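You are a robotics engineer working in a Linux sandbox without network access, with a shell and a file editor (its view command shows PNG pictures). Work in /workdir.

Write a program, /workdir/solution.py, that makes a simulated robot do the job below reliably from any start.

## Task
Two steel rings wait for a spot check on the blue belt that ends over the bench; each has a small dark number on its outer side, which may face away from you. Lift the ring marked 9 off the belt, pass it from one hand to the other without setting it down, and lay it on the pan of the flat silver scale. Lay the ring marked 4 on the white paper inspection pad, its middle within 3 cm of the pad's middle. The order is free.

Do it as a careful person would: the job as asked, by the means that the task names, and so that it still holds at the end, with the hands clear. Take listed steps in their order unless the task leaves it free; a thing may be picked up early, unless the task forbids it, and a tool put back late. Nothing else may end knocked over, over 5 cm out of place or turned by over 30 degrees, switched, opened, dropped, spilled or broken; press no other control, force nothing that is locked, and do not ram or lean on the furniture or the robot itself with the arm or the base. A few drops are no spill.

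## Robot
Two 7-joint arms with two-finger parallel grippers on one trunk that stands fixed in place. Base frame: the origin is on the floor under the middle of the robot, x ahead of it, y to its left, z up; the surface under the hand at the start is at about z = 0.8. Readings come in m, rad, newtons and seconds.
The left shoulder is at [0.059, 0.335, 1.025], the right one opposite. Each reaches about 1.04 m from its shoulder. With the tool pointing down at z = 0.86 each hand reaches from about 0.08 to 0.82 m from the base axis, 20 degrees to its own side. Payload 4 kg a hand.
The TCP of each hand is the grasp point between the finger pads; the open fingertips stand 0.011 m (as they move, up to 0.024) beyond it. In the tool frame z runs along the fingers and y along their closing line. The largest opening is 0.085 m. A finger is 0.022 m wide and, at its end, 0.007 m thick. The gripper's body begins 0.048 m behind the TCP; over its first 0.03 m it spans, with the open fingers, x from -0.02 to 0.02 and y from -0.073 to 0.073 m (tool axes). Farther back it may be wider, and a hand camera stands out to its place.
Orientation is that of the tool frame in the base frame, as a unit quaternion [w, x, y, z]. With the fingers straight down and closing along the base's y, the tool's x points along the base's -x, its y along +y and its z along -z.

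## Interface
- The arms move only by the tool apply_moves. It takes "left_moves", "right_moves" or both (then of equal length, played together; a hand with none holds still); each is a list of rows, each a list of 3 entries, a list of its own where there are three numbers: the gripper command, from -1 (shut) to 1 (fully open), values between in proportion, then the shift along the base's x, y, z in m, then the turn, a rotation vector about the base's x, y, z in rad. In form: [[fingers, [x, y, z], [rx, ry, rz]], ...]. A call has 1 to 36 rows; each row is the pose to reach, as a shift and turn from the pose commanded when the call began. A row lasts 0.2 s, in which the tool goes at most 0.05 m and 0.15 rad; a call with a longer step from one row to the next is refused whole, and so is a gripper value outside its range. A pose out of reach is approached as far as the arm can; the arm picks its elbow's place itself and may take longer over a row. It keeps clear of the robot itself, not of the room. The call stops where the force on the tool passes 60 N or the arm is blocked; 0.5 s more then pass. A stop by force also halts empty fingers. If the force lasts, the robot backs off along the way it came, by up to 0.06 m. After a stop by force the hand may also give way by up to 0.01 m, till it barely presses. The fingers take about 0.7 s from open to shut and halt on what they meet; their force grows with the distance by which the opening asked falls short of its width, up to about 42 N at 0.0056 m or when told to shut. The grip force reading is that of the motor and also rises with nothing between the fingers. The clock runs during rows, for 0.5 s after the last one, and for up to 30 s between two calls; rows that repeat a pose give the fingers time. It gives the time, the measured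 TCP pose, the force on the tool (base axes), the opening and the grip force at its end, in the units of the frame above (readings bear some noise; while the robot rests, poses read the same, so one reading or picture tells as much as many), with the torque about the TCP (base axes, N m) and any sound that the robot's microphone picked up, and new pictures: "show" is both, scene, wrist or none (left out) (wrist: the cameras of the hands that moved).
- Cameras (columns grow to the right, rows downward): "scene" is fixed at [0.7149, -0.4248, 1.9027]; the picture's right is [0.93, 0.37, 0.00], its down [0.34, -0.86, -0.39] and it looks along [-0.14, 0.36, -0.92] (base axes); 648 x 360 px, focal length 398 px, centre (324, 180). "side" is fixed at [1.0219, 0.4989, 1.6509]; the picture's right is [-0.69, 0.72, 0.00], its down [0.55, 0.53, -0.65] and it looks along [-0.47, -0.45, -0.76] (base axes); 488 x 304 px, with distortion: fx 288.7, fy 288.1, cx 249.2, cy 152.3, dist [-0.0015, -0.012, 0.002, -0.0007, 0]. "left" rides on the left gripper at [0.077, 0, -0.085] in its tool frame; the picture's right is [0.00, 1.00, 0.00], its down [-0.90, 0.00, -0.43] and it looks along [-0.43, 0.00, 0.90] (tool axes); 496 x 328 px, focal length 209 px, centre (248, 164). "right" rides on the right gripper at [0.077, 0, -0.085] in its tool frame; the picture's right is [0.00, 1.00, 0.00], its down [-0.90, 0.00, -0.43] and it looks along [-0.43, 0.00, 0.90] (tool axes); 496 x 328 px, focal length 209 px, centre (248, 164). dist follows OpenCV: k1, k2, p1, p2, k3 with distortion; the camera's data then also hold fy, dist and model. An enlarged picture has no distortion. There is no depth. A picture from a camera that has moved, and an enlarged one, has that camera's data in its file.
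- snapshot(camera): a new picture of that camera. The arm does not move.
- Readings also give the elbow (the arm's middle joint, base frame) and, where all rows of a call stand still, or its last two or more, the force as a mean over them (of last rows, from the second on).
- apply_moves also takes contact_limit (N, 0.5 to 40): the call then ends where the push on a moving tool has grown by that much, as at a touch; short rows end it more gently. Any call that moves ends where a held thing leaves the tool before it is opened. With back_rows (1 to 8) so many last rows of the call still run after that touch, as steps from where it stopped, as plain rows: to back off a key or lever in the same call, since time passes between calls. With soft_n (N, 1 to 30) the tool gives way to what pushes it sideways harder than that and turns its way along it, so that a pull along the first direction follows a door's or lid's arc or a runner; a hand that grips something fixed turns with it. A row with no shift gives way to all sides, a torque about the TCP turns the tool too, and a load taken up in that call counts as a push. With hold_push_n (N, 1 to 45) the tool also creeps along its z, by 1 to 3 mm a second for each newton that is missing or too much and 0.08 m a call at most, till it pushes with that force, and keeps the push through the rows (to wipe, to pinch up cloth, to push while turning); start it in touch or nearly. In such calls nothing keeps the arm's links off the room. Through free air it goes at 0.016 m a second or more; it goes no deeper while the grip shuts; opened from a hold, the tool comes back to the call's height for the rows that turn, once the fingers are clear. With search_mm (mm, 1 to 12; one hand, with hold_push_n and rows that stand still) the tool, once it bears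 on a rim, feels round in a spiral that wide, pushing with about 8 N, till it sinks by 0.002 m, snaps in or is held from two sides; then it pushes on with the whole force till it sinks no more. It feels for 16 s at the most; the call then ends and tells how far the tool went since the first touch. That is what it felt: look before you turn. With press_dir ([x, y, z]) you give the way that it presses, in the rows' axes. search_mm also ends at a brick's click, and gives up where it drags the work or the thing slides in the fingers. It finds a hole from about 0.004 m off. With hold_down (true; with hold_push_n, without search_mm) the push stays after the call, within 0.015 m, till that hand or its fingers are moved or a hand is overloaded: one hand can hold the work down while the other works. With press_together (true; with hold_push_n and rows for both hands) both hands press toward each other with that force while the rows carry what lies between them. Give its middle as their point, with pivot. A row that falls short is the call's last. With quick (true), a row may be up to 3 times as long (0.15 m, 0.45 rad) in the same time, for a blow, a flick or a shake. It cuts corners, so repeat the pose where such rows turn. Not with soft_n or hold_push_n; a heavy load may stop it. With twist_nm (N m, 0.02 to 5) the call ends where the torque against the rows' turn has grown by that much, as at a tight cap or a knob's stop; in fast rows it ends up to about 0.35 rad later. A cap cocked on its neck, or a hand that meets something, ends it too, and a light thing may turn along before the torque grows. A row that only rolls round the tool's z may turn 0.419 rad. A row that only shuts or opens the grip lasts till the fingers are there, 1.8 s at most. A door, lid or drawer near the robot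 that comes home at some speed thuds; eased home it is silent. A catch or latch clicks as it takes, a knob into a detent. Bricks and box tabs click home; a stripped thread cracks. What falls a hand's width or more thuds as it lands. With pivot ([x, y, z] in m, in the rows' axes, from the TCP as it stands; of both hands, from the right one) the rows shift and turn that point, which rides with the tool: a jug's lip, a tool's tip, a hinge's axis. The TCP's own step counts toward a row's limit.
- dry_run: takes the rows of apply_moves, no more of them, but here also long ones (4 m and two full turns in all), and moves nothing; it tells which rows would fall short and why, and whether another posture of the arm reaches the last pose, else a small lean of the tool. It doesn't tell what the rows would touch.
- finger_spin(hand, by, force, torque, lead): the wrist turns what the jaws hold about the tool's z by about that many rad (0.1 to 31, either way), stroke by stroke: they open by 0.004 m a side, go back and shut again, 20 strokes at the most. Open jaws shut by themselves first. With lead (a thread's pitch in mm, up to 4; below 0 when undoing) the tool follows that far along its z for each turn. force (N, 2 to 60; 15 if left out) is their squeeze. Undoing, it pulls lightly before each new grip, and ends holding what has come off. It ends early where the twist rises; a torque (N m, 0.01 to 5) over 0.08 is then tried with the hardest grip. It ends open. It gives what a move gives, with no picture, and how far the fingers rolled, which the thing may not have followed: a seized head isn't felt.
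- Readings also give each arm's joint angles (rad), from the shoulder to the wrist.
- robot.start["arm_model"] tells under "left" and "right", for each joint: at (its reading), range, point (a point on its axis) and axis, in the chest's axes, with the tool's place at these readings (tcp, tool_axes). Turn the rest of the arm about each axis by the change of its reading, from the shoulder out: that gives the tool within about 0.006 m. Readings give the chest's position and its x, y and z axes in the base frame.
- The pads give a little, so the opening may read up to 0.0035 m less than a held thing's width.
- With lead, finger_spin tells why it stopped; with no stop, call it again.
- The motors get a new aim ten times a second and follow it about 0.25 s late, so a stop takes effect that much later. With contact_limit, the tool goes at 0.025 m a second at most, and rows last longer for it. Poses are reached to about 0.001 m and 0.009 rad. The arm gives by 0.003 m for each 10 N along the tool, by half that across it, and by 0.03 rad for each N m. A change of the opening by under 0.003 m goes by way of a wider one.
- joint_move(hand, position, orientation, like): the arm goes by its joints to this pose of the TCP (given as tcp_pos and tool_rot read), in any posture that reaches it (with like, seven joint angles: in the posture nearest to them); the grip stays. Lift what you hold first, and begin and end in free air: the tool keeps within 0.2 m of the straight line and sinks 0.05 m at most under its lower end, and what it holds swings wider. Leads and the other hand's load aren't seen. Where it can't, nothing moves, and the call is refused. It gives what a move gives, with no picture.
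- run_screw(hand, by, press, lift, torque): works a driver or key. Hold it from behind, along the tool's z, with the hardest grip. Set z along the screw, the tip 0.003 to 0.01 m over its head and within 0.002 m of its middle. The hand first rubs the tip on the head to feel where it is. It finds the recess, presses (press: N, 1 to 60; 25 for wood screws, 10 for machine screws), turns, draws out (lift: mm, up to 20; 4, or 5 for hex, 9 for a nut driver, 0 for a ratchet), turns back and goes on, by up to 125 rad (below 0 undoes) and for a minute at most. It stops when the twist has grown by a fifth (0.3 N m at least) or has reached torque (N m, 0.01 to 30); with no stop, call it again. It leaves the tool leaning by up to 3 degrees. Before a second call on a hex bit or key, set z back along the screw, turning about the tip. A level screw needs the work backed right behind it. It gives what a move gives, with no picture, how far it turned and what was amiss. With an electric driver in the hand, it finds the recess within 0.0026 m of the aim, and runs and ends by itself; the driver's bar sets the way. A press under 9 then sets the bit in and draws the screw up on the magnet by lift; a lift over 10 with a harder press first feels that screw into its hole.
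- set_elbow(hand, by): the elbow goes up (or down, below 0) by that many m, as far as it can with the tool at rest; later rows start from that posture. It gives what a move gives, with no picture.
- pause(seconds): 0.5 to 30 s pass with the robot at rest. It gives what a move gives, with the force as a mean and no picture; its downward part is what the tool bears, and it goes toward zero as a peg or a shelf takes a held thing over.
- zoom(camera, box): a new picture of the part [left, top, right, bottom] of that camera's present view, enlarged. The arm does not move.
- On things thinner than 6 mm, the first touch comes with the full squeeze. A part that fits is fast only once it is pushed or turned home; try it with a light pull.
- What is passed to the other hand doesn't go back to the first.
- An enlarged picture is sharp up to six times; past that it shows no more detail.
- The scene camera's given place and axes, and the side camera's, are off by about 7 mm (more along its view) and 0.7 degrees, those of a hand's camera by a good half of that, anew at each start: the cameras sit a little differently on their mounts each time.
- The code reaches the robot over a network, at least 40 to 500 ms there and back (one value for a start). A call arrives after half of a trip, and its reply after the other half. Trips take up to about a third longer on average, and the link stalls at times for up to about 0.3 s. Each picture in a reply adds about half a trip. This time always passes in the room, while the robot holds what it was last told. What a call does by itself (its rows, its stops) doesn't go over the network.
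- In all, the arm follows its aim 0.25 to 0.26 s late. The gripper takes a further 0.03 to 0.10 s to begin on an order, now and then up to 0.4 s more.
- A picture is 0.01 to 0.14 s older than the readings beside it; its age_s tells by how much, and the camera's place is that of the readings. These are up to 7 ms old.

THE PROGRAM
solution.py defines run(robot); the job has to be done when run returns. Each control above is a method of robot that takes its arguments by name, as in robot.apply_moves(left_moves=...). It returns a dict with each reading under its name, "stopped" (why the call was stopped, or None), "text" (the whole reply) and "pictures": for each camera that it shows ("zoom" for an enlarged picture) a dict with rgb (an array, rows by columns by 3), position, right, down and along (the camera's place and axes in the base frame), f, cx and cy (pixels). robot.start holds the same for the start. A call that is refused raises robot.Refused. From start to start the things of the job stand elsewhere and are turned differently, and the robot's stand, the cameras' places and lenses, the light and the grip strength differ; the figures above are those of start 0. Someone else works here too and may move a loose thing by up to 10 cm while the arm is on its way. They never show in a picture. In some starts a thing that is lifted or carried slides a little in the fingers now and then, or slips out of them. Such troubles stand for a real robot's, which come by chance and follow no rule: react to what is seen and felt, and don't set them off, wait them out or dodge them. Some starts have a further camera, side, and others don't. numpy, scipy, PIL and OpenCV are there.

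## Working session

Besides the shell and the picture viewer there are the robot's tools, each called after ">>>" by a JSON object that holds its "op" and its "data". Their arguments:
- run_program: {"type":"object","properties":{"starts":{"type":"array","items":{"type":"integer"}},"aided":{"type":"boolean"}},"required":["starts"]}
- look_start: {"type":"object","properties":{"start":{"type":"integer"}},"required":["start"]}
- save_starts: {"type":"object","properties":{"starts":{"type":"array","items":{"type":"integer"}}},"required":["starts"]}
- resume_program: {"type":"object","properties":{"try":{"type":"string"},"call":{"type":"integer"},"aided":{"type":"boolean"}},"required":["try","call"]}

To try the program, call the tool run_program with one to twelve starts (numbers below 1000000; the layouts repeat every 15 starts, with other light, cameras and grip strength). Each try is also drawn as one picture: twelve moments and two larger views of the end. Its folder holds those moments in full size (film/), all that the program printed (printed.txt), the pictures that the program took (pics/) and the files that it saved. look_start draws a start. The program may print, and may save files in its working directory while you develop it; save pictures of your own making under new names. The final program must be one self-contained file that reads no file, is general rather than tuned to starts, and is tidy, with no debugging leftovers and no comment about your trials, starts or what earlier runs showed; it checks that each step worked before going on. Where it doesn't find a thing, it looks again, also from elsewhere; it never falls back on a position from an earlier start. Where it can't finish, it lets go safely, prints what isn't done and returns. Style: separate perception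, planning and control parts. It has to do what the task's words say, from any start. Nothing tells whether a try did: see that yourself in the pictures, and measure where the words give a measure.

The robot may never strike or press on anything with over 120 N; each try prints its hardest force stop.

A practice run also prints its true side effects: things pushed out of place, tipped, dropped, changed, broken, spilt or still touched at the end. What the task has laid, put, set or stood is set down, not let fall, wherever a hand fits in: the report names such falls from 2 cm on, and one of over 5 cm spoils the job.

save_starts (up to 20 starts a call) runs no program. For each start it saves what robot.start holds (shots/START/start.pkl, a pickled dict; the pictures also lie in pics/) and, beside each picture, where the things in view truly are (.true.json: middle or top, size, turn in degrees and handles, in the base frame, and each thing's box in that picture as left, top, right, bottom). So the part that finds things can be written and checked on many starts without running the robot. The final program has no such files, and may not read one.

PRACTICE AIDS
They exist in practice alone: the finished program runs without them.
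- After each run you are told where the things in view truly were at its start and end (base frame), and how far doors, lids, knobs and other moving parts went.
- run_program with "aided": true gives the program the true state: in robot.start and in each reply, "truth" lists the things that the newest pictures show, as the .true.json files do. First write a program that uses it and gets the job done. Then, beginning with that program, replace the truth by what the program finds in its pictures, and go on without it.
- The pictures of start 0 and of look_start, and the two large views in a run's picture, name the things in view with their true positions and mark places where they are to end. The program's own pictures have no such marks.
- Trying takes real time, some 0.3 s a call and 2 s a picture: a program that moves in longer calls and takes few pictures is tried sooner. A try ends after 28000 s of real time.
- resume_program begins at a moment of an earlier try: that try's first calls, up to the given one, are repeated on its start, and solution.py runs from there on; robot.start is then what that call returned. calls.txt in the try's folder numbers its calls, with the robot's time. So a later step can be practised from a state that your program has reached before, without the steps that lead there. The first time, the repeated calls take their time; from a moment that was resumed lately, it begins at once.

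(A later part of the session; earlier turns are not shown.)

>>> {"op": "run_program", "data": {"starts": [100,101,102,103,104,105,106,107,108,109,110,111]}}

```text
start 100: the program ran to its end; ended at 171 s after 106 calls; force stops 0; side effects: none; picture: runs/034_start100/film.png
truly, at the start (base frame, m): steel ring middle [0.815, 0.298, 0.893], turned 152.0 degrees; bench scale pan top [0.408, -0.32, 0.818], turned -90.0 degrees; steel ring middle [0.655, 0.291, 0.893], turned -43.0 degrees; inspection pad middle [0.506, 0.045, 0.804], turned 25.0 degrees; height gauge lever middle [0.648, -0.193, 0.938], turned to -0.0 degrees (shut 0.0, open 60.0); gauge platen middle [0.65, -0.15, 0.838], slid to -0.0 (shut 0.0, open 0.055); height gauge middle [0.67, -0.15, 0.905], turned -90.0 degrees; bench scale middle [0.39, -0.32, 0.809], turned -90.0 degrees; rubber stamp middle [0.67, -0.295, 0.839], turned -90.0 degrees; bench scale tare button middle [0.304, -0.375, 0.819], slid to -0.0 (shut 0.0, open 0.002); height gauge zero button middle [0.735, -0.105, 0.839], slid to -0.0 (shut 0.0, open 0.004); gauge start button middle [0.775, -0.295, 0.864], slid to -0.0 (shut 0.0, open 0.004)
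truly, at the end (base frame, m): steel ring middle [0.409, -0.32, 0.831], turned 91.0 degrees; bench scale pan top [0.408, -0.32, 0.818], turned -90.0 degrees; steel ring middle [0.505, 0.046, 0.822], turned -104.0 degrees; inspection pad middle [0.506, 0.045, 0.804], turned 25.0 degrees; bench scale middle [0.39, -0.32, 0.809], turned -90.0 degrees; bench scale tare button middle [0.304, -0.375, 0.819], slid to -0.0 (shut 0.0, open 0.002); height gauge lever middle [0.648, -0.193, 0.938], turned to -0.0 degrees (shut 0.0, open 60.0); rubber stamp middle [0.67, -0.295, 0.839], turned -90.0 degrees; nail brush middle [0.7, -0.41, 0.817], turned -88.0 degrees; air valve middle [0.592, -0.65, 0.86], turned to 0.0 degrees (shut 0.0, open 90.0); gauge platen middle [0.65, -0.15, 0.838], slid to -0.0 (shut 0.0, open 0.055); height gauge middle [0.67, -0.15, 0.905], turned -90.0 degrees; sponge middle [0.675, -0.535, 0.816]
truly, parts that move: height gauge lever turns from 0 (shut) to 60 (open) degrees: -0 at the start, -0 to -0 on the way, -0 at the end; gauge platen slides from 0 (shut) to 55 (open) mm: -0 at the start, -0 to -0 on the way, -0 at the end; bench scale tare button slides from 0 (shut) to 2 (open) mm: -0 at the start, -0 to -0 on the way, -0 at the end; height gauge zero button slides from 0 (shut) to 4 (open) mm: -0 at the start, -0 to -0 on the way, -0 at the end; gauge start button slides from 0 (shut) to 4 (open) mm: -0 at the start, -0 to -0 on the way, -0 at the end; air valve turns from 0 (shut) to 90 (open) degrees: 0 at the start, 0 to 0 on the way, 0 at the end; mastering button slides from 0 (shut) to 4 (open) mm: -0 at the start, -0 to -0 on the way, -0 at the end; ramp roller turns from 0 (shut) to 360 (open) degrees: 0 at the start, 0 to 0 on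 the way, 0 at the end
Ring 4: it slipped out of the left hand.
Ring 9 was passed from hand to hand and laid on the scale.
Ring 4 was laid on the inspection pad.

start 101: the program ran to its end; ended at 220 s after 133 calls; force stops 2, the hardest at 60 N; side effects: none; picture: runs/034_start101/film.png
truly, at the start (base frame, m): steel ring middle [0.828, 0.277, 0.893], turned -116.0 degrees; bench scale pan top [0.408, -0.32, 0.818], turned -90.0 degrees; steel ring middle [0.557, 0.291, 0.893], turned -155.0 degrees; inspection pad middle [0.495, -0.063, 0.804], turned -78.0 degrees; height gauge lever middle [0.648, -0.193, 0.938], turned to -0.0 degrees (shut 0.0, open 60.0); bench scale middle [0.39, -0.32, 0.809], turned -90.0 degrees; gauge platen middle [0.65, -0.15, 0.838], slid to -0.0 (shut 0.0, open 0.055); height gauge middle [0.67, -0.15, 0.905], turned -90.0 degrees; bench scale tare button middle [0.304, -0.375, 0.819], slid to -0.0 (shut 0.0, open 0.002)
truly, at the end (base frame, m): steel ring middle [0.407, -0.32, 0.831], turned 180.0 degrees; bench scale pan top [0.408, -0.32, 0.818], turned -90.0 degrees; steel ring middle [0.495, -0.064, 0.822], turned 125.0 degrees; inspection pad middle [0.495, -0.063, 0.804], turned -78.0 degrees; bench scale middle [0.39, -0.32, 0.809], turned -90.0 degrees; bench scale tare button middle [0.304, -0.375, 0.819], slid to -0.0 (shut 0.0, open 0.002); height gauge lever middle [0.648, -0.193, 0.938], turned to -0.0 degrees (shut 0.0, open 60.0); rubber stamp middle [0.67, -0.295, 0.839], turned -90.0 degrees; nail brush middle [0.7, -0.41, 0.817], turned -88.0 degrees; air valve middle [0.592, -0.65, 0.86], turned to 0.0 degrees (shut 0.0, open 90.0); gauge platen middle [0.65, -0.15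, 0.838], slid to -0.0 (shut 0.0, open 0.055); height gauge middle [0.67, -0.15, 0.905], turned -90.0 degrees; sponge middle [0.675, -0.535, 0.816]; mastering button middle [0.775, -0.35, 0.864], slid to -0.0 (shut 0.0, open 0.004)
truly, parts that move: height gauge lever turns from 0 (shut) to 60 (open) degrees: -0 at the start, -0 to -0 on the way, -0 at the end; gauge platen slides from 0 (shut) to 55 (open) mm: -0 at the start, -0 to -0 on the way, -0 at the end; bench scale tare button slides from 0 (shut) to 2 (open) mm: -0 at the start, -0 to -0 on the way, -0 at the end; air valve turns from 0 (shut) to 90 (open) degrees: 0 at the start, 0 to 0 on the way, 0 at the end; mastering button slides from 0 (shut) to 4 (open) mm: -0 at the start, -0 to -0 on the way, -0 at the end; height gauge zero button slides from 0 (shut) to 4 (open) mm: -0 at the start, -0 to -0 on the way, -0 at the end; gauge start button slides from 0 (shut) to 4 (open) mm: -0 at the start, -0 to -0 on the way, -0 at the end; tool drawer slides from 0 (shut) to 360 (open) mm: 0 at the start, 0 to 0 on the way, 0 at the end
Ring 4: it slipped out of the left hand.
Ring 9: it slipped out of the left hand.
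Ring 9: the left hand did not arrive: stopped in row 9 (left hand): the force on the tool passed its limit at 60 N (the readings are from after the stop); the commanded pose is now the measured one.
Ring 9: the left hand did not arrive: it fell short.
Ring 9: the left hand did not arrive: stopped in row 7 (left hand): the force on the tool passed its limit at 60 N (the readings are from after the stop); the commanded pose is now the measured one.
Ring 9 was passed from hand to hand and laid on the scale.
Ring 4 was laid on the inspection pad.

start 102: the program ran to its end; ended at 234 s after 112 calls; force stops 0; side effects: none; picture: runs/034_start102/film.png
truly, at the start (base frame, m): steel ring middle [0.985, 0.273, 0.893], turned -158.0 degrees; bench scale pan top [0.408, -0.32, 0.818], turned -90.0 degrees; steel ring middle [0.702, 0.315, 0.893], turned -105.0 degrees; inspection pad middle [0.5, -0.087, 0.804], turned 106.0 degrees; height gauge lever middle [0.648, -0.193, 0.938], turned to -0.0 degrees (shut 0.0, open 60.0); bench scale middle [0.39, -0.32, 0.809], turned -90.0 degrees; bench scale tare button middle [0.304, -0.375, 0.819], slid to -0.0 (shut 0.0, open 0.002); gauge platen middle [0.65, -0.15, 0.838], slid to -0.0 (shut 0.0, open 0.055); height gauge middle [0.67, -0.15, 0.905], turned -90.0 degrees
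truly, at the end (base frame, m): steel ring middle [0.405, -0.318, 0.831], turned 140.0 degrees; bench scale pan top [0.408, -0.32, 0.818], turned -90.0 degrees; steel ring middle [0.501, -0.087, 0.822], turned 176.0 degrees; inspection pad middle [0.5, -0.087, 0.804], turned 106.0 degrees; bench scale middle [0.39, -0.32, 0.809], turned -90.0 degrees; bench scale tare button middle [0.304, -0.375, 0.819], slid to -0.0 (shut 0.0, open 0.002); height gauge lever middle [0.648, -0.193, 0.938], turned to -0.0 degrees (shut 0.0, open 60.0); rubber stamp middle [0.67, -0.295, 0.839], turned -90.0 degrees; nail brush middle [0.7, -0.41, 0.817], turned -88.0 degrees; air valve middle [0.592, -0.65, 0.86], turned to 0.0 degrees (shut 0.0, open 90.0); gauge platen middle [0.65, -0.15, 0.838], slid to -0.0 (shut 0.0, open 0.055); height gauge middle [0.67, -0.15, 0.905], turned -90.0 degrees; sponge middle [0.675, -0.535, 0.816]; mastering button middle [0.775, -0.35, 0.864], slid to -0.0 (shut 0.0, open 0.004)
truly, parts that move: height gauge lever turns from 0 (shut) to 60 (open) degrees: -0 at the start, -0 to -0 on the way, -0 at the end; bench scale tare button slides from 0 (shut) to 2 (open) mm: -0 at the start, -0 to -0 on the way, -0 at the end; gauge platen slides from 0 (shut) to 55 (open) mm: -0 at the start, -0 to -0 on the way, -0 at the end; air valve turns from 0 (shut) to 90 (open) degrees: 0 at the start, 0 to 0 on the way, 0 at the end; mastering button slides from 0 (shut) to 4 (open) mm: -0 at the start, -0 to -0 on the way, -0 at the end; ramp roller turns from 0 (shut) to 360 (open) degrees: 0 at the start, 0 to 0 on the way, 0 at the end; ramp roller turns from 0 (shut) to 360 (open) degrees: 0 at the start, 0 to 0 on the way, 0 at the end; ramp roller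 turns from 0 (shut) to 360 (open) degrees: 0 at the start, 0 to 0 on the way, 0 at the end
Ring 4: it slipped out of the left hand.
Ring 9 was passed from hand to hand and laid on the scale.
Ring 4 was laid on the inspection pad.

start 103: the program ran to its end; ended at 156 s after 94 calls; force stops 0; side effects: none; picture: runs/034_start103/film.png
truly, at the start (base frame, m): steel ring middle [0.951, 0.326, 0.893], turned -77.0 degrees; bench scale pan top [0.408, -0.27, 0.818], turned -90.0 degrees; steel ring middle [0.763, 0.334, 0.893], turned -162.0 degrees; inspection pad middle [0.452, 0.226, 0.804], turned -107.0 degrees; height gauge lever middle [0.648, -0.143, 0.938], turned to -0.0 degrees (shut 0.0, open 60.0); gauge platen middle [0.65, -0.1, 0.838], slid to -0.0 (shut 0.0, open 0.055); height gauge middle [0.67, -0.1, 0.905], turned -90.0 degrees; bench scale middle [0.39, -0.27, 0.809], turned -90.0 degrees; rubber stamp middle [0.67, -0.245, 0.839], turned -90.0 degrees; bench scale tare button middle [0.304, -0.325, 0.819], slid to -0.0 (shut 0.0, open 0.002); height gauge zero button middle [0.735, -0.055, 0.839], slid to -0.0 (shut 0.0, open 0.004); gauge start button middle [0.775, -0.245, 0.864], slid to -0.0 (shut 0.0, open 0.004); mastering button middle [0.775, -0.3, 0.864], slid to -0.0 (shut 0.0, open 0.004); tool drawer middle [0.403, -0.28, 0.687], slid to 0.0 (shut 0.0, open 0.36)
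truly, at the end (base frame, m): steel ring middle [0.412, -0.269, 0.831], turned -135.0 degrees; bench scale pan top [0.408, -0.27, 0.818], turned -90.0 degrees; steel ring middle [0.45, 0.224, 0.822], turned 178.0 degrees; inspection pad middle [0.452, 0.226, 0.804], turned -107.0 degrees; bench scale tare button middle [0.304, -0.325, 0.819], slid to -0.0 (shut 0.0, open 0.002); bench scale middle [0.39, -0.27, 0.809], turned -90.0 degrees; height gauge lever middle [0.648, -0.143, 0.938], turned to -0.0 degrees (shut 0.0, open 60.0); rubber stamp middle [0.67, -0.245, 0.839], turned -90.0 degrees; nail brush middle [0.7, -0.36, 0.817], turned -88.0 degrees; sponge middle [0.675, -0.485, 0.816]; belt speed dial middle [0.775, -0.415, 0.87], turned to 60.0 degrees (shut 0.0, open 120.0); reset button middle [0.775, -0.355, 0.864], slid to -0.0 (shut 0.0, open 0.004)
truly, parts that move: height gauge lever turns from 0 (shut) to 60 (open) degrees: -0 at the start, -0 to -0 on the way, -0 at the end; gauge platen slides from 0 (shut) to 55 (open) mm: -0 at the start, -0 to -0 on the way, -0 at the end; bench scale tare button slides from 0 (shut) to 2 (open) mm: -0 at the start, -0 to -0 on the way, -0 at the end; height gauge zero button slides from 0 (shut) to 4 (open) mm: -0 at the start, -0 to -0 on the way, -0 at the end; gauge start button slides from 0 (shut) to 4 (open) mm: -0 at the start, -0 to -0 on the way, -0 at the end; mastering button slides from 0 (shut) to 4 (open) mm: -0 at the start, -0 to -0 on the way, -0 at the end; tool drawer slides from 0 (shut) to 360 (open) mm: 0 at the start, 0 to 0 on the way, 0 at the end; belt speed dial turns from 0 (shut) to 120 (open) degrees: 60 at the start, 60 to 60 on the way, 60 at the end
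Ring 9 was passed from hand to hand and laid on the scale.
Ring 4 was laid on the inspection pad.

start 104: the program ran to its end; ended at 188 s after 108 calls; force stops 0; side effects: none; picture: runs/034_start104/film.png
truly, at the start (base frame, m): steel ring middle [0.866, 0.252, 0.893], turned -118.0 degrees; bench scale pan top [0.408, -0.37, 0.818], turned -90.0 degrees; steel ring middle [0.566, 0.26, 0.893], turned -66.0 degrees; inspection pad middle [0.366, 0.033, 0.804], turned -127.0 degrees; height gauge lever middle [0.648, -0.243, 0.938], turned to -0.0 degrees (shut 0.0, open 60.0); bench scale middle [0.39, -0.37, 0.809], turned -90.0 degrees
truly, at the end (base frame, m): steel ring middle [0.404, -0.372, 0.831], turned -179.0 degrees; bench scale pan top [0.408, -0.37, 0.818], turned -90.0 degrees; steel ring middle [0.366, 0.035, 0.822], turned -116.0 degrees; inspection pad middle [0.366, 0.033, 0.804], turned -127.0 degrees; height gauge lever middle [0.648, -0.243, 0.938], turned to -0.0 degrees (shut 0.0, open 60.0); bench scale middle [0.39, -0.37, 0.809], turned -90.0 degrees; bench scale tare button middle [0.304, -0.425, 0.819], slid to -0.0 (shut 0.0, open 0.002); rubber stamp middle [0.67, -0.345, 0.839], turned -90.0 degrees; gauge platen middle [0.65, -0.2, 0.838], slid to -0.0 (shut 0.0, open 0.055); height gauge middle [0.67, -0.2, 0.905], turned -90.0 degrees; nail brush middle [0.7, -0.46, 0.817], turned -88.0 degrees
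truly, parts that move: height gauge lever turns from 0 (shut) to 60 (open) degrees: -0 at the start, -0 to -0 on the way, -0 at the end; bench scale tare button slides from 0 (shut) to 2 (open) mm: -0 at the start, -0 to -0 on the way, -0 at the end; gauge platen slides from 0 (shut) to 55 (open) mm: -0 at the start, -0 to -0 on the way, -0 at the end; gauge start button slides from 0 (shut) to 4 (open) mm: -0 at the start, -0 to -0 on the way, -0 at the end; height gauge zero button slides from 0 (shut) to 4 (open) mm: -0 at the start, -0 to -0 on the way, -0 at the end; tool drawer slides from 0 (shut) to 360 (open) mm: 0 at the start, 0 to 0 on the way, 0 at the end; ramp roller turns from 0 (shut) to 360 (open) degrees: 0 at the start, 0 to 0 on the way, 0 at the end; ramp roller turns from 0 (shut) to 360 (open) degrees: 0 at the start, 0 to 0 on the way, 0 at the end
Ring 9: it slipped out of the left hand.
Ring 9 was passed from hand to hand and laid on the scale.
Ring 4 was laid on the inspection pad.

start 105: the program ran to its end; ended at 181 s after 94 calls; force stops 0; side effects: none; picture: runs/034_start105/film.png
truly, at the start (base frame, m): steel ring middle [0.928, 0.261, 0.893], turned -81.0 degrees; bench scale pan top [0.458, -0.37, 0.818], turned -90.0 degrees; steel ring middle [0.781, 0.258, 0.893], turned 109.0 degrees; inspection pad middle [0.37, -0.036, 0.804], turned -40.0 degrees; height gauge lever middle [0.698, -0.243, 0.938], turned to -0.0 degrees (shut 0.0, open 60.0); bench scale middle [0.44, -0.37, 0.809], turned -90.0 degrees; gauge platen middle [0.7, -0.2, 0.838], slid to -0.0 (shut 0.0, open 0.055); height gauge middle [0.72, -0.2, 0.905], turned -90.0 degrees; bench scale tare button middle [0.354,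 -0.425, 0.819], slid to -0.0 (shut 0.0, open 0.002); height gauge zero button middle [0.785, -0.155, 0.839], slid to -0.0 (shut 0.0, open 0.004); rubber stamp middle [0.72, -0.345, 0.839], turned -90.0 degrees
truly, at the end (base frame, m): steel ring middle [0.462, -0.374, 0.831], turned -141.0 degrees; bench scale pan top [0.458, -0.37, 0.818], turned -90.0 degrees; steel ring middle [0.371, -0.036, 0.822], turned 30.0 degrees; inspection pad middle [0.37, -0.036, 0.804], turned -40.0 degrees; bench scale middle [0.44, -0.37, 0.809], turned -90.0 degrees; bench scale tare button middle [0.354, -0.425, 0.819], slid to -0.0 (shut 0.0, open 0.002); height gauge lever middle [0.698, -0.243, 0.938], turned to -0.0 degrees (shut 0.0, open 60.0); rubber stamp middle [0.72, -0.345, 0.839], turned -90.0 degrees; gauge platen middle [0.7, -0.2, 0.838], slid to -0.0 (shut 0.0, open 0.055)
truly, parts that move: height gauge lever turns from 0 (shut) to 60 (open) degrees: -0 at the start, -0 to -0 on the way, -0 at the end; gauge platen slides from 0 (shut) to 55 (open) mm: -0 at the start, -0 to -0 on the way, -0 at the end; bench scale tare button slides from 0 (shut) to 2 (open) mm: -0 at the start, -0 to -0 on the way, -0 at the end; height gauge zero button slides from 0 (shut) to 4 (open) mm: -0 at the start, -0 to -0 on the way, -0 at the end; ramp roller turns from 0 (shut) to 360 (open) degrees: 0 at the start, 0 to 0 on the way, 0 at the end; ramp roller turns from 0 (shut) to 360 (open) degrees: 0 at the start, 0 to 0 on the way, 0 at the end; ramp roller turns from 0 (shut) to 360 (open) degrees: 0 at the start, 0 to 0 on the way, 0 at the end; ramp roller turns from 0 (shut) to 360 (open) degrees: 0 at the start, 0 to 0 on the way, 0 at the end
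Ring 9 was passed from hand to hand and laid on the scale.
Ring 4 was laid on the inspection pad.

start 106: the program ran to its end; ended at 176 s after 116 calls; force stops 0; side effects: none; picture: runs/034_start106/film.png
truly, at the start (base frame, m): steel ring middle [0.824, 0.277, 0.893], turned 160.0 degrees; bench scale pan top [0.408, -0.32, 0.818], turned -90.0 degrees; steel ring middle [0.686, 0.303, 0.893], turned 140.0 degrees; inspection pad middle [0.493, -0.103, 0.804], turned 103.0 degrees; height gauge lever middle [0.648, -0.193, 0.938], turned to -0.0 degrees (shut 0.0, open 60.0); bench scale middle [0.39, -0.32, 0.809], turned -90.0 degrees; gauge platen middle [0.65, -0.15, 0.838], slid to -0.0 (shut 0.0, open 0.055); height gauge middle [0.67, -0.15, 0.905], turned -90.0 degrees; bench scale tare button middle [0.304, -0.375, 0.819], slid to -0.0 (shut 0.0, open 0.002); rubber stamp middle [0.67, -0.295, 0.839], turned -90.0 degrees; height gauge zero button middle [0.735, -0.105, 0.839], slid to -0.0 (shut 0.0, open 0.004); gauge start button middle [0.775, -0.295, 0.864], slid to -0.0 (shut 0.0, open 0.004)
truly, at the end (base frame, m): steel ring middle [0.408, -0.32, 0.831], turned 103.0 degrees; bench scale pan top [0.408, -0.32, 0.818], turned -90.0 degrees; steel ring middle [0.495, -0.101, 0.822], turned 28.0 degrees; inspection pad middle [0.493, -0.103, 0.804], turned 103.0 degrees; bench scale middle [0.39, -0.32, 0.809], turned -90.0 degrees; bench scale tare button middle [0.304, -0.375, 0.819], slid to -0.0 (shut 0.0, open 0.002); height gauge lever middle [0.648, -0.193, 0.938], turned to -0.0 degrees (shut 0.0, open 60.0); rubber stamp middle [0.67, -0.295, 0.839], turned -90.0 degrees; nail brush middle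 [0.7, -0.41, 0.817], turned -88.0 degrees; air valve middle [0.592, -0.65, 0.86], turned to 0.0 degrees (shut 0.0, open 90.0); gauge platen middle [0.65, -0.15, 0.838], slid to -0.0 (shut 0.0, open 0.055); height gauge middle [0.67, -0.15, 0.905], turned -90.0 degrees; sponge middle [0.675, -0.535, 0.816]
truly, parts that move: height gauge lever turns from 0 (shut) to 60 (open) degrees: -0 at the start, -0 to -0 on the way, -0 at the end; gauge platen slides from 0 (shut) to 55 (open) mm: -0 at the start, -0 to -0 on the way, -0 at the end; bench scale tare button slides from 0 (shut) to 2 (open) mm: -0 at the start, -0 to -0 on the way, -0 at the end; height gauge zero button slides from 0 (shut) to 4 (open) mm: -0 at the start, -0 to -0 on the way, -0 at the end; gauge start button slides from 0 (shut) to 4 (open) mm: -0 at the start, -0 to -0 on the way, -0 at the end; air valve turns from 0 (shut) to 90 (open) degrees: 0 at the start, 0 to 0 on the way, 0 at the end; mastering button slides from 0 (shut) to 4 (open) mm: -0 at the start, -0 to -0 on the way, -0 at the end; demagnetiser pulse button slides from 0 (shut) to 4 (open) mm: -0 at the start, -0 to -0 on the way, -0 at the end
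Ring 4: it slipped out of the left hand.
Ring 9 was passed from hand to hand and laid on the scale.
Ring 4 was laid on the inspection pad.

start 107: the program ran to its end; ended at 191 s after 112 calls; force stops 0; side effects: none; picture: runs/034_start107/film.png
truly, at the start (base frame, m): steel ring middle [0.881, 0.269, 0.893], turned -174.0 degrees; bench scale pan top [0.408, -0.32, 0.818], turned -90.0 degrees; steel ring middle [0.677, 0.304, 0.893], turned 60.0 degrees; inspection pad middle [0.494, 0.093, 0.804], turned -21.0 degrees; height gauge lever middle [0.648, -0.193, 0.938], turned to -0.0 degrees (shut 0.0, open 60.0); bench scale middle [0.39, -0.32, 0.809], turned -90.0 degrees; bench scale tare button middle [0.304, -0.375, 0.819], slid to -0.0 (shut 0.0, open 0.002); gauge platen middle [0.65, -0.15, 0.838], slid to -0.0 (shut 0.0, open 0.055); height gauge middle [0.67, -0.15, 0.905], turned -90.0 degrees
truly, at the end (base frame, m): steel ring middle [0.408, -0.324, 0.831], turned 125.0 degrees; bench scale pan top [0.408, -0.32, 0.818], turned -90.0 degrees; steel ring middle [0.491, 0.093, 0.822], turned -20.0 degrees; inspection pad middle [0.494, 0.093, 0.804], turned -21.0 degrees; bench scale middle [0.39, -0.32, 0.809], turned -90.0 degrees; bench scale tare button middle [0.304, -0.375, 0.819], slid to -0.0 (shut 0.0, open 0.002); height gauge lever middle [0.648, -0.193, 0.938], turned to -0.0 degrees (shut 0.0, open 60.0); rubber stamp middle [0.67, -0.295, 0.839], turned -90.0 degrees; nail brush middle [0.7, -0.41, 0.817], turned -88.0 degrees; air valve middle [0.592, -0.65, 0.86], turned to 0.0 degrees (shut 0.0, open 90.0); gauge platen middle [0.65, -0.15, 0.838], slid to -0.0 (shut 0.0, open 0.055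); height gauge middle [0.67, -0.15, 0.905], turned -90.0 degrees; sponge middle [0.675, -0.535, 0.816]
truly, parts that move: height gauge lever turns from 0 (shut) to 60 (open) degrees: -0 at the start, -0 to -0 on the way, -0 at the end; bench scale tare button slides from 0 (shut) to 2 (open) mm: -0 at the start, -0 to -0 on the way, -0 at the end; gauge platen slides from 0 (shut) to 55 (open) mm: -0 at the start, -0 to -0 on the way, -0 at the end; air valve turns from 0 (shut) to 90 (open) degrees: 0 at the start, 0 to 0 on the way, 0 at the end; mastering button slides from 0 (shut) to 4 (open) mm: -0 at the start, -0 to -0 on the way, -0 at the end; ramp roller turns from 0 (shut) to 360 (open) degrees: 0 at the start, 0 to 0 on the way, 0 at the end; ramp roller turns from 0 (shut) to 360 (open) degrees: 0 at the start, 0 to 0 on the way, 0 at the end; ramp roller turns from 0 (shut) to 360 (open) degrees: 0 at the start, 0 to 0 on the way, 0 at the end
Ring 4: it slipped out of the left hand.
Ring 9 was passed from hand to hand and laid on the scale.
Ring 4 was laid on the inspection pad.

start 108: the program ran to its end; ended at 185 s after 124 calls; force stops 0; side effects: none; picture: runs/034_start108/film.png
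truly, at the start (base frame, m): steel ring middle [0.834, 0.277, 0.893], turned 87.0 degrees; bench scale pan top [0.408, -0.32, 0.818], turned -90.0 degrees; steel ring middle [0.608, 0.289, 0.893], turned -14.0 degrees; inspection pad middle [0.493, 0.014, 0.804], turned -74.0 degrees; height gauge lever middle [0.648, -0.193, 0.938], turned to -0.0 degrees (shut 0.0, open 60.0); bench scale middle [0.39, -0.32, 0.809], turned -90.0 degrees; gauge platen middle [0.65, -0.15, 0.838], slid to -0.0 (shut 0.0, open 0.055); height gauge middle [0.67, -0.15, 0.905], turned -90.0 degrees; bench scale tare button middle [0.304, -0.375, 0.819], slid to -0.0 (shut 0.0, open 0.002); rubber stamp middle [0.67, -0.295, 0.839], turned -90.0 degrees; height gauge zero button middle [0.735, -0.105, 0.839], slid to -0.0 (shut 0.0, open 0.004)
truly, at the end (base frame, m): steel ring middle [0.41, -0.32, 0.831], turned 26.0 degrees; bench scale pan top [0.408, -0.32, 0.818], turned -90.0 degrees; steel ring middle [0.492, 0.013, 0.822], turned -94.0 degrees; inspection pad middle [0.493, 0.014, 0.804], turned -74.0 degrees; bench scale middle [0.39, -0.32, 0.809], turned -90.0 degrees; bench scale tare button middle [0.304, -0.375, 0.819], slid to -0.0 (shut 0.0, open 0.002); height gauge lever middle [0.648, -0.193, 0.938], turned to -0.0 degrees (shut 0.0, open 60.0); rubber stamp middle [0.67, -0.295, 0.839], turned -90.0 degrees; nail brush middle [0.7, -0.41, 0.817], turned -88.0 degrees; gauge platen middle [0.65, -0.15, 0.838], slid to -0.0 (shut 0.0, open 0.055); height gauge middle [0.67, -0.15, 0.905], turned -90.0 degrees; sponge middle [0.675, -0.535, 0.816]; mastering button middle [0.775, -0.35, 0.864], slid to -0.0 (shut 0.0, open 0.004); reset button middle [0.775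, -0.405, 0.864], slid to -0.0 (shut 0.0, open 0.004)
truly, parts that move: height gauge lever turns from 0 (shut) to 60 (open) degrees: -0 at the start, -0 to -0 on the way, -0 at the end; gauge platen slides from 0 (shut) to 55 (open) mm: -0 at the start, -0 to -0 on the way, -0 at the end; bench scale tare button slides from 0 (shut) to 2 (open) mm: -0 at the start, -0 to -0 on the way, -0 at the end; height gauge zero button slides from 0 (shut) to 4 (open) mm: -0 at the start, -0 to -0 on the way, -0 at the end; air valve turns from 0 (shut) to 90 (open) degrees: 0 at the start, 0 to 0 on the way, 0 at the end; mastering button slides from 0 (shut) to 4 (open) mm: -0 at the start, -0 to -0 on the way, -0 at the end; tool drawer slides from 0 (shut) to 360 (open) mm: 0 at the start, 0 to 0 on the way, 0 at the end; gauge start button slides from 0 (shut) to 4 (open) mm: -0 at the start, -0 to -0 on the way, -0 at the end
Ring 9: it slipped out of the left hand.
Ring 9: it slipped out of the left hand.
Ring 9 was passed from hand to hand and laid on the scale.
Ring 4 was laid on the inspection pad.

start 109: the program ran to its end; ended at 160 s after 97 calls; force stops 0; side effects: none; picture: runs/034_start109/film.png
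truly, at the start (base frame, m): steel ring middle [0.959, 0.276, 0.893], turned 24.0 degrees; bench scale pan top [0.408, -0.32, 0.818], turned -90.0 degrees; steel ring middle [0.574, 0.306, 0.893], turned -135.0 degrees; inspection pad middle [0.454, 0.034, 0.804], turned 167.0 degrees; height gauge lever middle [0.648, -0.193, 0.938], turned to -0.0 degrees (shut 0.0, open 60.0); bench scale middle [0.39, -0.32, 0.809], turned -90.0 degrees
truly, at the end (base frame, m): steel ring middle [0.409, -0.323, 0.831], turned -39.0 degrees; bench scale pan top [0.408, -0.32, 0.818], turned -90.0 degrees; steel ring middle [0.454, 0.034, 0.822], turned 165.0 degrees; inspection pad middle [0.454, 0.034, 0.804], turned 167.0 degrees; bench scale middle [0.39, -0.32, 0.809], turned -90.0 degrees; bench scale tare button middle [0.304, -0.375, 0.819], slid to -0.0 (shut 0.0, open 0.002); height gauge lever middle [0.648, -0.193, 0.938], turned to -0.0 degrees (shut 0.0, open 60.0); rubber stamp middle [0.67, -0.295, 0.839], turned -90.0 degrees; nail brush middle [0.7, -0.41, 0.817], turned -88.0 degrees; air valve middle [0.592, -0.65, 0.86], turned to 0.0 degrees (shut 0.0, open 90.0); gauge platen middle [0.65, -0.15, 0.838], slid to -0.0 (shut 0.0, open 0.055); height gauge middle [0.67, -0.15, 0.905], turned -90.0 degrees; sponge middle [0.675, -0.535, 0.816]; mastering button middle [0.775, -0.35, 0.864], slid to -0.0 (shut 0.0, open 0.004); reset button middle [0.775, -0.405, 0.864], slid to -0.0 (shut 0.0, open 0.004)
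truly, parts that move: height gauge lever turns from 0 (shut) to 60 (open) degrees: -0 at the start, -0 to -0 on the way, -0 at the end; bench scale tare button slides from 0 (shut) to 2 (open) mm: -0 at the start, -0 to -0 on the way, -0 at the end; air valve turns from 0 (shut) to 90 (open) degrees: 0 at the start, 0 to 0 on the way, 0 at the end; gauge platen slides from 0 (shut) to 55 (open) mm: -0 at the start, -0 to -0 on the way, -0 at the end; mastering button slides from 0 (shut) to 4 (open) mm: -0 at the start, -0 to -0 on the way, -0 at the end; demagnetiser pulse button slides from 0 (shut) to 4 (open) mm: -0 at the start, -0 to -0 on the way, -0 at the end; demagnetiser switch turns from 0 (shut) to 60 (open) degrees: 0 at the start, 0 to 0 on the way, 0 at the end; height gauge zero button slides from 0 (shut) to 4 (open) mm: -0 at the start, -0 to -0 on the way, -0 at the end
Ring 9 was passed from hand to hand and laid on the scale.
Ring 4 was laid on the inspection pad.

start 110: the program ran to its end; ended at 191 s after 97 calls; force stops 0; side effects: none; picture: runs/034_start110/film.png
truly, at the start (base frame, m): steel ring middle [0.927, 0.31, 0.893], turned -47.0 degrees; bench scale pan top [0.408, -0.32, 0.818], turned -90.0 degrees; steel ring middle [0.813, 0.263, 0.893], turned -92.0 degrees; inspection pad middle [0.379, -0.035, 0.804], turned -178.0 degrees; height gauge lever middle [0.648, -0.193, 0.938], turned to -0.0 degrees (shut 0.0, open 60.0); bench scale middle [0.39, -0.32, 0.809], turned -90.0 degrees; gauge platen middle [0.65, -0.15, 0.838], slid to -0.0 (shut 0.0, open 0.055); height gauge middle [0.67, -0.15, 0.905], turned -90.0 degrees; bench scale tare button middle [0.304, -0.375, 0.819], slid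 to -0.0 (shut 0.0, open 0.002); rubber stamp middle [0.67, -0.295, 0.839], turned -90.0 degrees; height gauge zero button middle [0.735, -0.105, 0.839], slid to -0.0 (shut 0.0, open 0.004); gauge start button middle [0.775, -0.295, 0.864], slid to -0.0 (shut 0.0, open 0.004)
truly, at the end (base frame, m): steel ring middle [0.411, -0.318, 0.831], turned -105.0 degrees; bench scale pan top [0.408, -0.32, 0.818], turned -90.0 degrees; steel ring middle [0.38, -0.033, 0.822], turned -172.0 degrees; inspection pad middle [0.379, -0.035, 0.804], turned -178.0 degrees; bench scale middle [0.39, -0.32, 0.809], turned -90.0 degrees; bench scale tare button middle [0.304, -0.375, 0.819], slid to -0.0 (shut 0.0, open 0.002); height gauge lever middle [0.648, -0.193, 0.938], turned to -0.0 degrees (shut 0.0, open 60.0); rubber stamp middle [0.67, -0.295, 0.839], turned -90.0 degrees; nail brush middle [0.7, -0.41, 0.817], turned -88.0 degrees; air valve middle [0.592, -0.65, 0.86], turned to 0.0 degrees (shut 0.0, open 90.0); gauge platen middle [0.65, -0.15, 0.838], slid to -0.0 (shut 0.0, open 0.055); height gauge middle [0.67, -0.15, 0.905], turned -90.0 degrees; sponge middle [0.675, -0.535, 0.816]; mastering button middle [0.775, -0.35, 0.864], slid to -0.0 (shut 0.0, open 0.004); reset button middle [0.775, -0.405, 0.864], slid to -0.0 (shut 0.0, open 0.004)
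truly, parts that move: height gauge lever turns from 0 (shut) to 60 (open) degrees: -0 at the start, -0 to -0 on the way, -0 at the end; gauge platen slides from 0 (shut) to 55 (open) mm: -0 at the start, -0 to -0 on the way, -0 at the end; bench scale tare button slides from 0 (shut) to 2 (open) mm: -0 at the start, -0 to -0 on the way, -0 at the end; height gauge zero button slides from 0 (shut) to 4 (open) mm: -0 at the start, -0 to -0 on the way, -0 at the end; gauge start button slides from 0 (shut) to 4 (open) mm: -0 at the start, -0 to -0 on the way, -0 at the end; air valve turns from 0 (shut) to 90 (open) degrees: 0 at the start, 0 to 0 on the way, 0 at the end; mastering button slides from 0 (shut) to 4 (open) mm: -0 at the start, -0 to -0 on the way, -0 at the end; ramp roller turns from 0 (shut) to 360 (open) degrees: 0 at the start, 0 to 0 on the way, 0 at the end
Ring 9 was passed from hand to hand and laid on the scale.
Ring 4 was laid on the inspection pad.

start 111: the program ran to its end; ended at 199 s after 130 calls; force stops 0; side effects: none; picture: runs/034_start111/film.png
truly, at the start (base frame, m): steel ring middle [0.939, 0.355, 0.893], turned -171.0 degrees; bench scale pan top [0.458, -0.27, 0.818], turned -90.0 degrees; steel ring middle [0.721, 0.336, 0.893], turned -70.0 degrees; inspection pad middle [0.508, 0.033, 0.804], turned -18.0 degrees; height gauge lever middle [0.698, -0.143, 0.938], turned to -0.0 degrees (shut 0.0, open 60.0); bench scale middle [0.44, -0.27, 0.809], turned -90.0 degrees; gauge platen middle [0.7, -0.1, 0.838], slid to -0.0 (shut 0.0, open 0.055); height gauge middle [0.72, -0.1, 0.905], turned -90.0 degrees; bench scale tare button middle [0.354, -0.325, 0.819], slid to -0.0 (shut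 0.0, open 0.002); height gauge zero button middle [0.785, -0.055, 0.839], slid to -0.0 (shut 0.0, open 0.004); rubber stamp middle [0.72, -0.245, 0.839], turned -90.0 degrees
truly, at the end (base frame, m): steel ring middle [0.459, -0.27, 0.831], turned 111.0 degrees; bench scale pan top [0.458, -0.27, 0.818], turned -90.0 degrees; steel ring middle [0.507, 0.034, 0.822], turned -147.0 degrees; inspection pad middle [0.508, 0.033, 0.804], turned -18.0 degrees; bench scale tare button middle [0.354, -0.325, 0.819], slid to -0.0 (shut 0.0, open 0.002); bench scale middle [0.44, -0.27, 0.809], turned -90.0 degrees; height gauge lever middle [0.698, -0.143, 0.938], turned to -0.0 degrees (shut 0.0, open 60.0); air valve middle [0.642, -0.6, 0.86], turned to 0.0 degrees (shut 0.0, open 90.0)
truly, parts that move: height gauge lever turns from 0 (shut) to 60 (open) degrees: -0 at the start, -0 to -0 on the way, -0 at the end; gauge platen slides from 0 (shut) to 55 (open) mm: -0 at the start, -0 to -0 on the way, -0 at the end; bench scale tare button slides from 0 (shut) to 2 (open) mm: -0 at the start, -0 to -0 on the way, -0 at the end; height gauge zero button slides from 0 (shut) to 4 (open) mm: -0 at the start, -0 to -0 on the way, -0 at the end; air valve turns from 0 (shut) to 90 (open) degrees: 0 at the start, 0 to 0 on the way, 0 at the end; ramp roller turns from 0 (shut) to 360 (open) degrees: 0 at the start, 0 to 0 on the way, 0 at the end; ramp roller turns from 0 (shut) to 360 (open) degrees: 0 at the start, 0 to 0 on the way, 0 at the end; ramp roller turns from 0 (shut) to 360 (open) degrees: 0 at the start, 0 to 0 on the way, 0 at the end
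Ring 9: the right hand did not arrive: stopped in row 9 (left hand): the held thing left the tool; the commanded pose is now the measured one.
Ring 9: it slipped out of the right hand.
Ring 9 was passed from hand to hand and laid on the scale.
Ring 4 was laid on the inspection pad.
```

View /workdir/runs/034_start101/film.png

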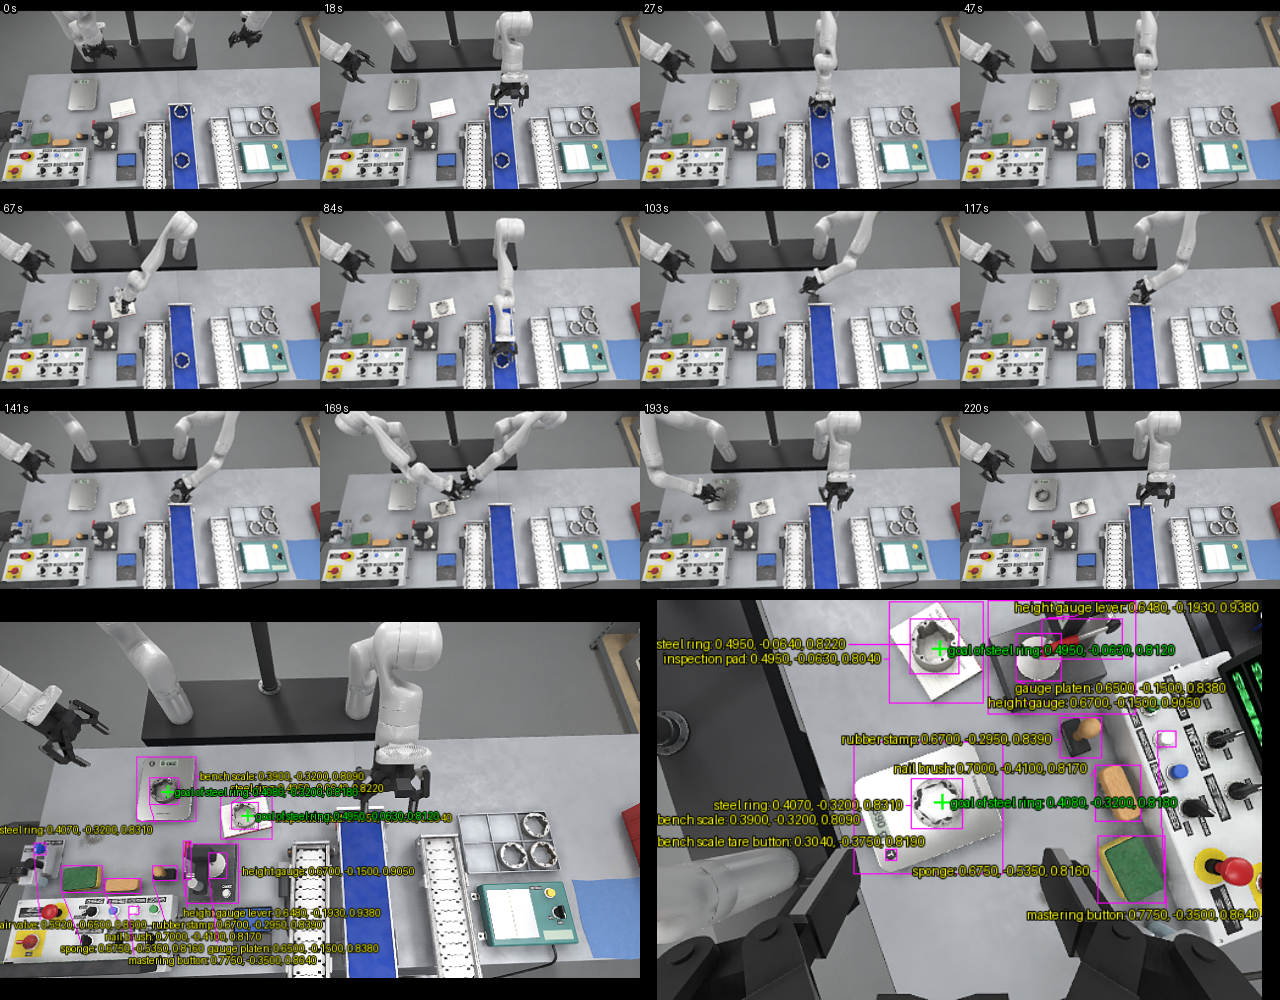

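```bash
cd /workdir && ls runs/034_start101 && ls runs/034_start101/pics | tr '\n' ' ' && cut -c1-230 runs/034_start101/calls.txt | head -140
```

```text
calls.txt
film
film.png
pics
printed.txt
solution.py
000_left.json 000_left.png 000_right.json 000_right.png 000_scene.json 000_scene.png 000_side.json 000_side.png 003_zoom.json 003_zoom.png 006_zoom.json 006_zoom.png 008_left.json 008_left.png 010_left.json 010_left.png 011_zoom.json 011_zoom.png 012_zoom.json 012_zoom.png 013_scene.json 013_scene.png 014_scene.json 014_scene.png 015_zoom.json 015_zoom.png 016_zoom.json 016_zoom.png 017_zoom.json 017_zoom.png 018_zoom.json 018_zoom.png 019_zoom.json 019_zoom.png 020_zoom.json 020_zoom.png 024_zoom.json 024_zoom.png 035_left.json 035_left.png 036_zoom.json 036_zoom.png 038_zoom.json 038_zoom.png 048_zoom.json 048_zoom.png 051_left.json 051_left.png 052_zoom.json 052_zoom.png 054_left.json 054_left.png 055_zoom.json 055_zoom.png 064_left.json 064_left.png 065_zoom.json 065_zoom.png 069_zoom.json 069_zoom.png 079_zoom.json 079_zoom.png 087_left.json 087_left.png 088_zoom.json 088_zoom.png 106_zoom.json 106_zoom.png 117_zoom.json 117_zoom.png 121_zoom.json 121_zoom.png 123_zoom.json 123_zoom.png 125_zoom.json 125_zoom.png 133_zoom.json 133_zoom.png 138_right.json 138_right.png 139_zoom.json 139_zoom.png 142_right.json 142_right.png 143_zoom.json 143_zoom.png 151_right.json 151_right.png 152_zoom.json 152_zoom.png 156_left.json 156_left.png 157_zoom.json 157_zoom.png 1 5.9 s joint_move
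2 6.0 s zoom
3 13.5 s joint_move
4 13.6 s zoom
5 15.8 s apply_moves
6 15.8 s snapshot
7 17.3 s apply_moves
8 17.4 s snapshot
9 17.6 s zoom
10 17.8 s zoom
11 18.1 s snapshot
12 19.0 s snapshot
13 20.1 s zoom
14 20.3 s zoom
15 20.6 s zoom
16 20.9 s zoom
17 21.1 s zoom
18 21.4 s zoom
19 22.8 s apply_moves
20 27.4 s apply_moves
21 27.5 s zoom
22 28.6 s apply_moves
23 30.7 s apply_moves
24 32.1 s apply_moves
25 34.5 s apply_moves
26 36.5 s apply_moves
27 38.1 s apply_moves
28 39.3 s apply_moves
29 41.4 s apply_moves
30 41.5 s snapshot
31 41.9 s zoom
32 45.2 s apply_moves
33 45.3 s zoom
34 46.4 s apply_moves
35 47.4 s apply_moves
36 48.4 s apply_moves
37 50.4 s apply_moves
38 51.8 s apply_moves
39 53.6 s apply_moves
40 57.6 s apply_moves
41 57.8 s zoom
42 62.0 s apply_moves
43 62.1 s snapshot
44 62.6 s zoom
45 65.7 s apply_moves
46 65.8 s snapshot
47 66.0 s zoom
48 67.4 s apply_moves
49 69.4 s apply_moves
50 70.8 s apply_moves
51 72.4 s apply_moves
52 73.6 s apply_moves
53 75.9 s apply_moves
54 76.0 s snapshot
55 76.5 s zoom
56 77.9 s apply_moves
57 83.7 s apply_moves
58 84.0 s zoom
59 85.1 s apply_moves
60 86.1 s apply_moves
61 88.1 s apply_moves
62 89.5 s apply_moves
63 91.3 s apply_moves
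64 96.3 s apply_moves
65 99.8 s set_elbow
66 99.9 s zoom
67 102.6 s apply_moves
68 104.6 s apply_moves
69 106.2 s apply_moves
70 107.4 s apply_moves
71 109.7 s apply_moves
72 109.8 s snapshot
73 110.1 s zoom
74 115.4 s apply_moves
75 116.5 s apply_moves
76 118.2 s apply_moves
77 119.3 s apply_moves
78 123.8 s apply_moves
79 125.0 s apply_moves
80 126.6 s apply_moves
81 127.8 s apply_moves
82 132.3 s apply_moves
83 133.5 s apply_moves
84 135.1 s apply_moves
85 136.2 s apply_moves
86 140.8 s apply_moves
87 140.9 s zoom
88 142.6 s apply_moves
89 144.0 s apply_moves
90 145.0 s apply_moves
91 146.0 s apply_moves
92 147.0 s apply_moves
93 149.1 s apply_moves
94 150.6 s apply_moves
95 152.5 s apply_moves
96 156.7 s apply_moves
97 156.8 s zoom
98 159.1 s apply_moves
99 163.8 s apply_moves
100 164.0 s zoom
101 165.7 s apply_moves
102 165.7 s zoom
103 167.2 s apply_moves
104 167.3 s zoom
105 168.6 s apply_moves
106 170.6 s apply_moves
107 172.0 s apply_moves
108 173.4 s apply_moves
109 175.2 s apply_moves
110 176.6 s apply_moves
111 176.6 s zoom
112 181.5 s apply_moves
113 187.7 s apply_moves
114 189.5 s set_elbow
115 189.6 s snapshot
116 190.2 s zoom
117 193.2 s apply_moves
118 193.3 s snapshot
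119 193.5 s zoom
120 195.1 s apply_moves
121 196.9 s apply_moves
122 198.3 s apply_moves
123 199.9 s apply_moves
124 201.7 s apply_moves
125 204.0 s apply_moves
126 204.1 s snapshot
127 204.8 s zoom
128 207.4 s apply_moves
129 209.0 s apply_moves
130 214.1 s apply_moves
131 214.2 s snapshot
132 214.6 s zoom
133 219.7 s apply_moves
```

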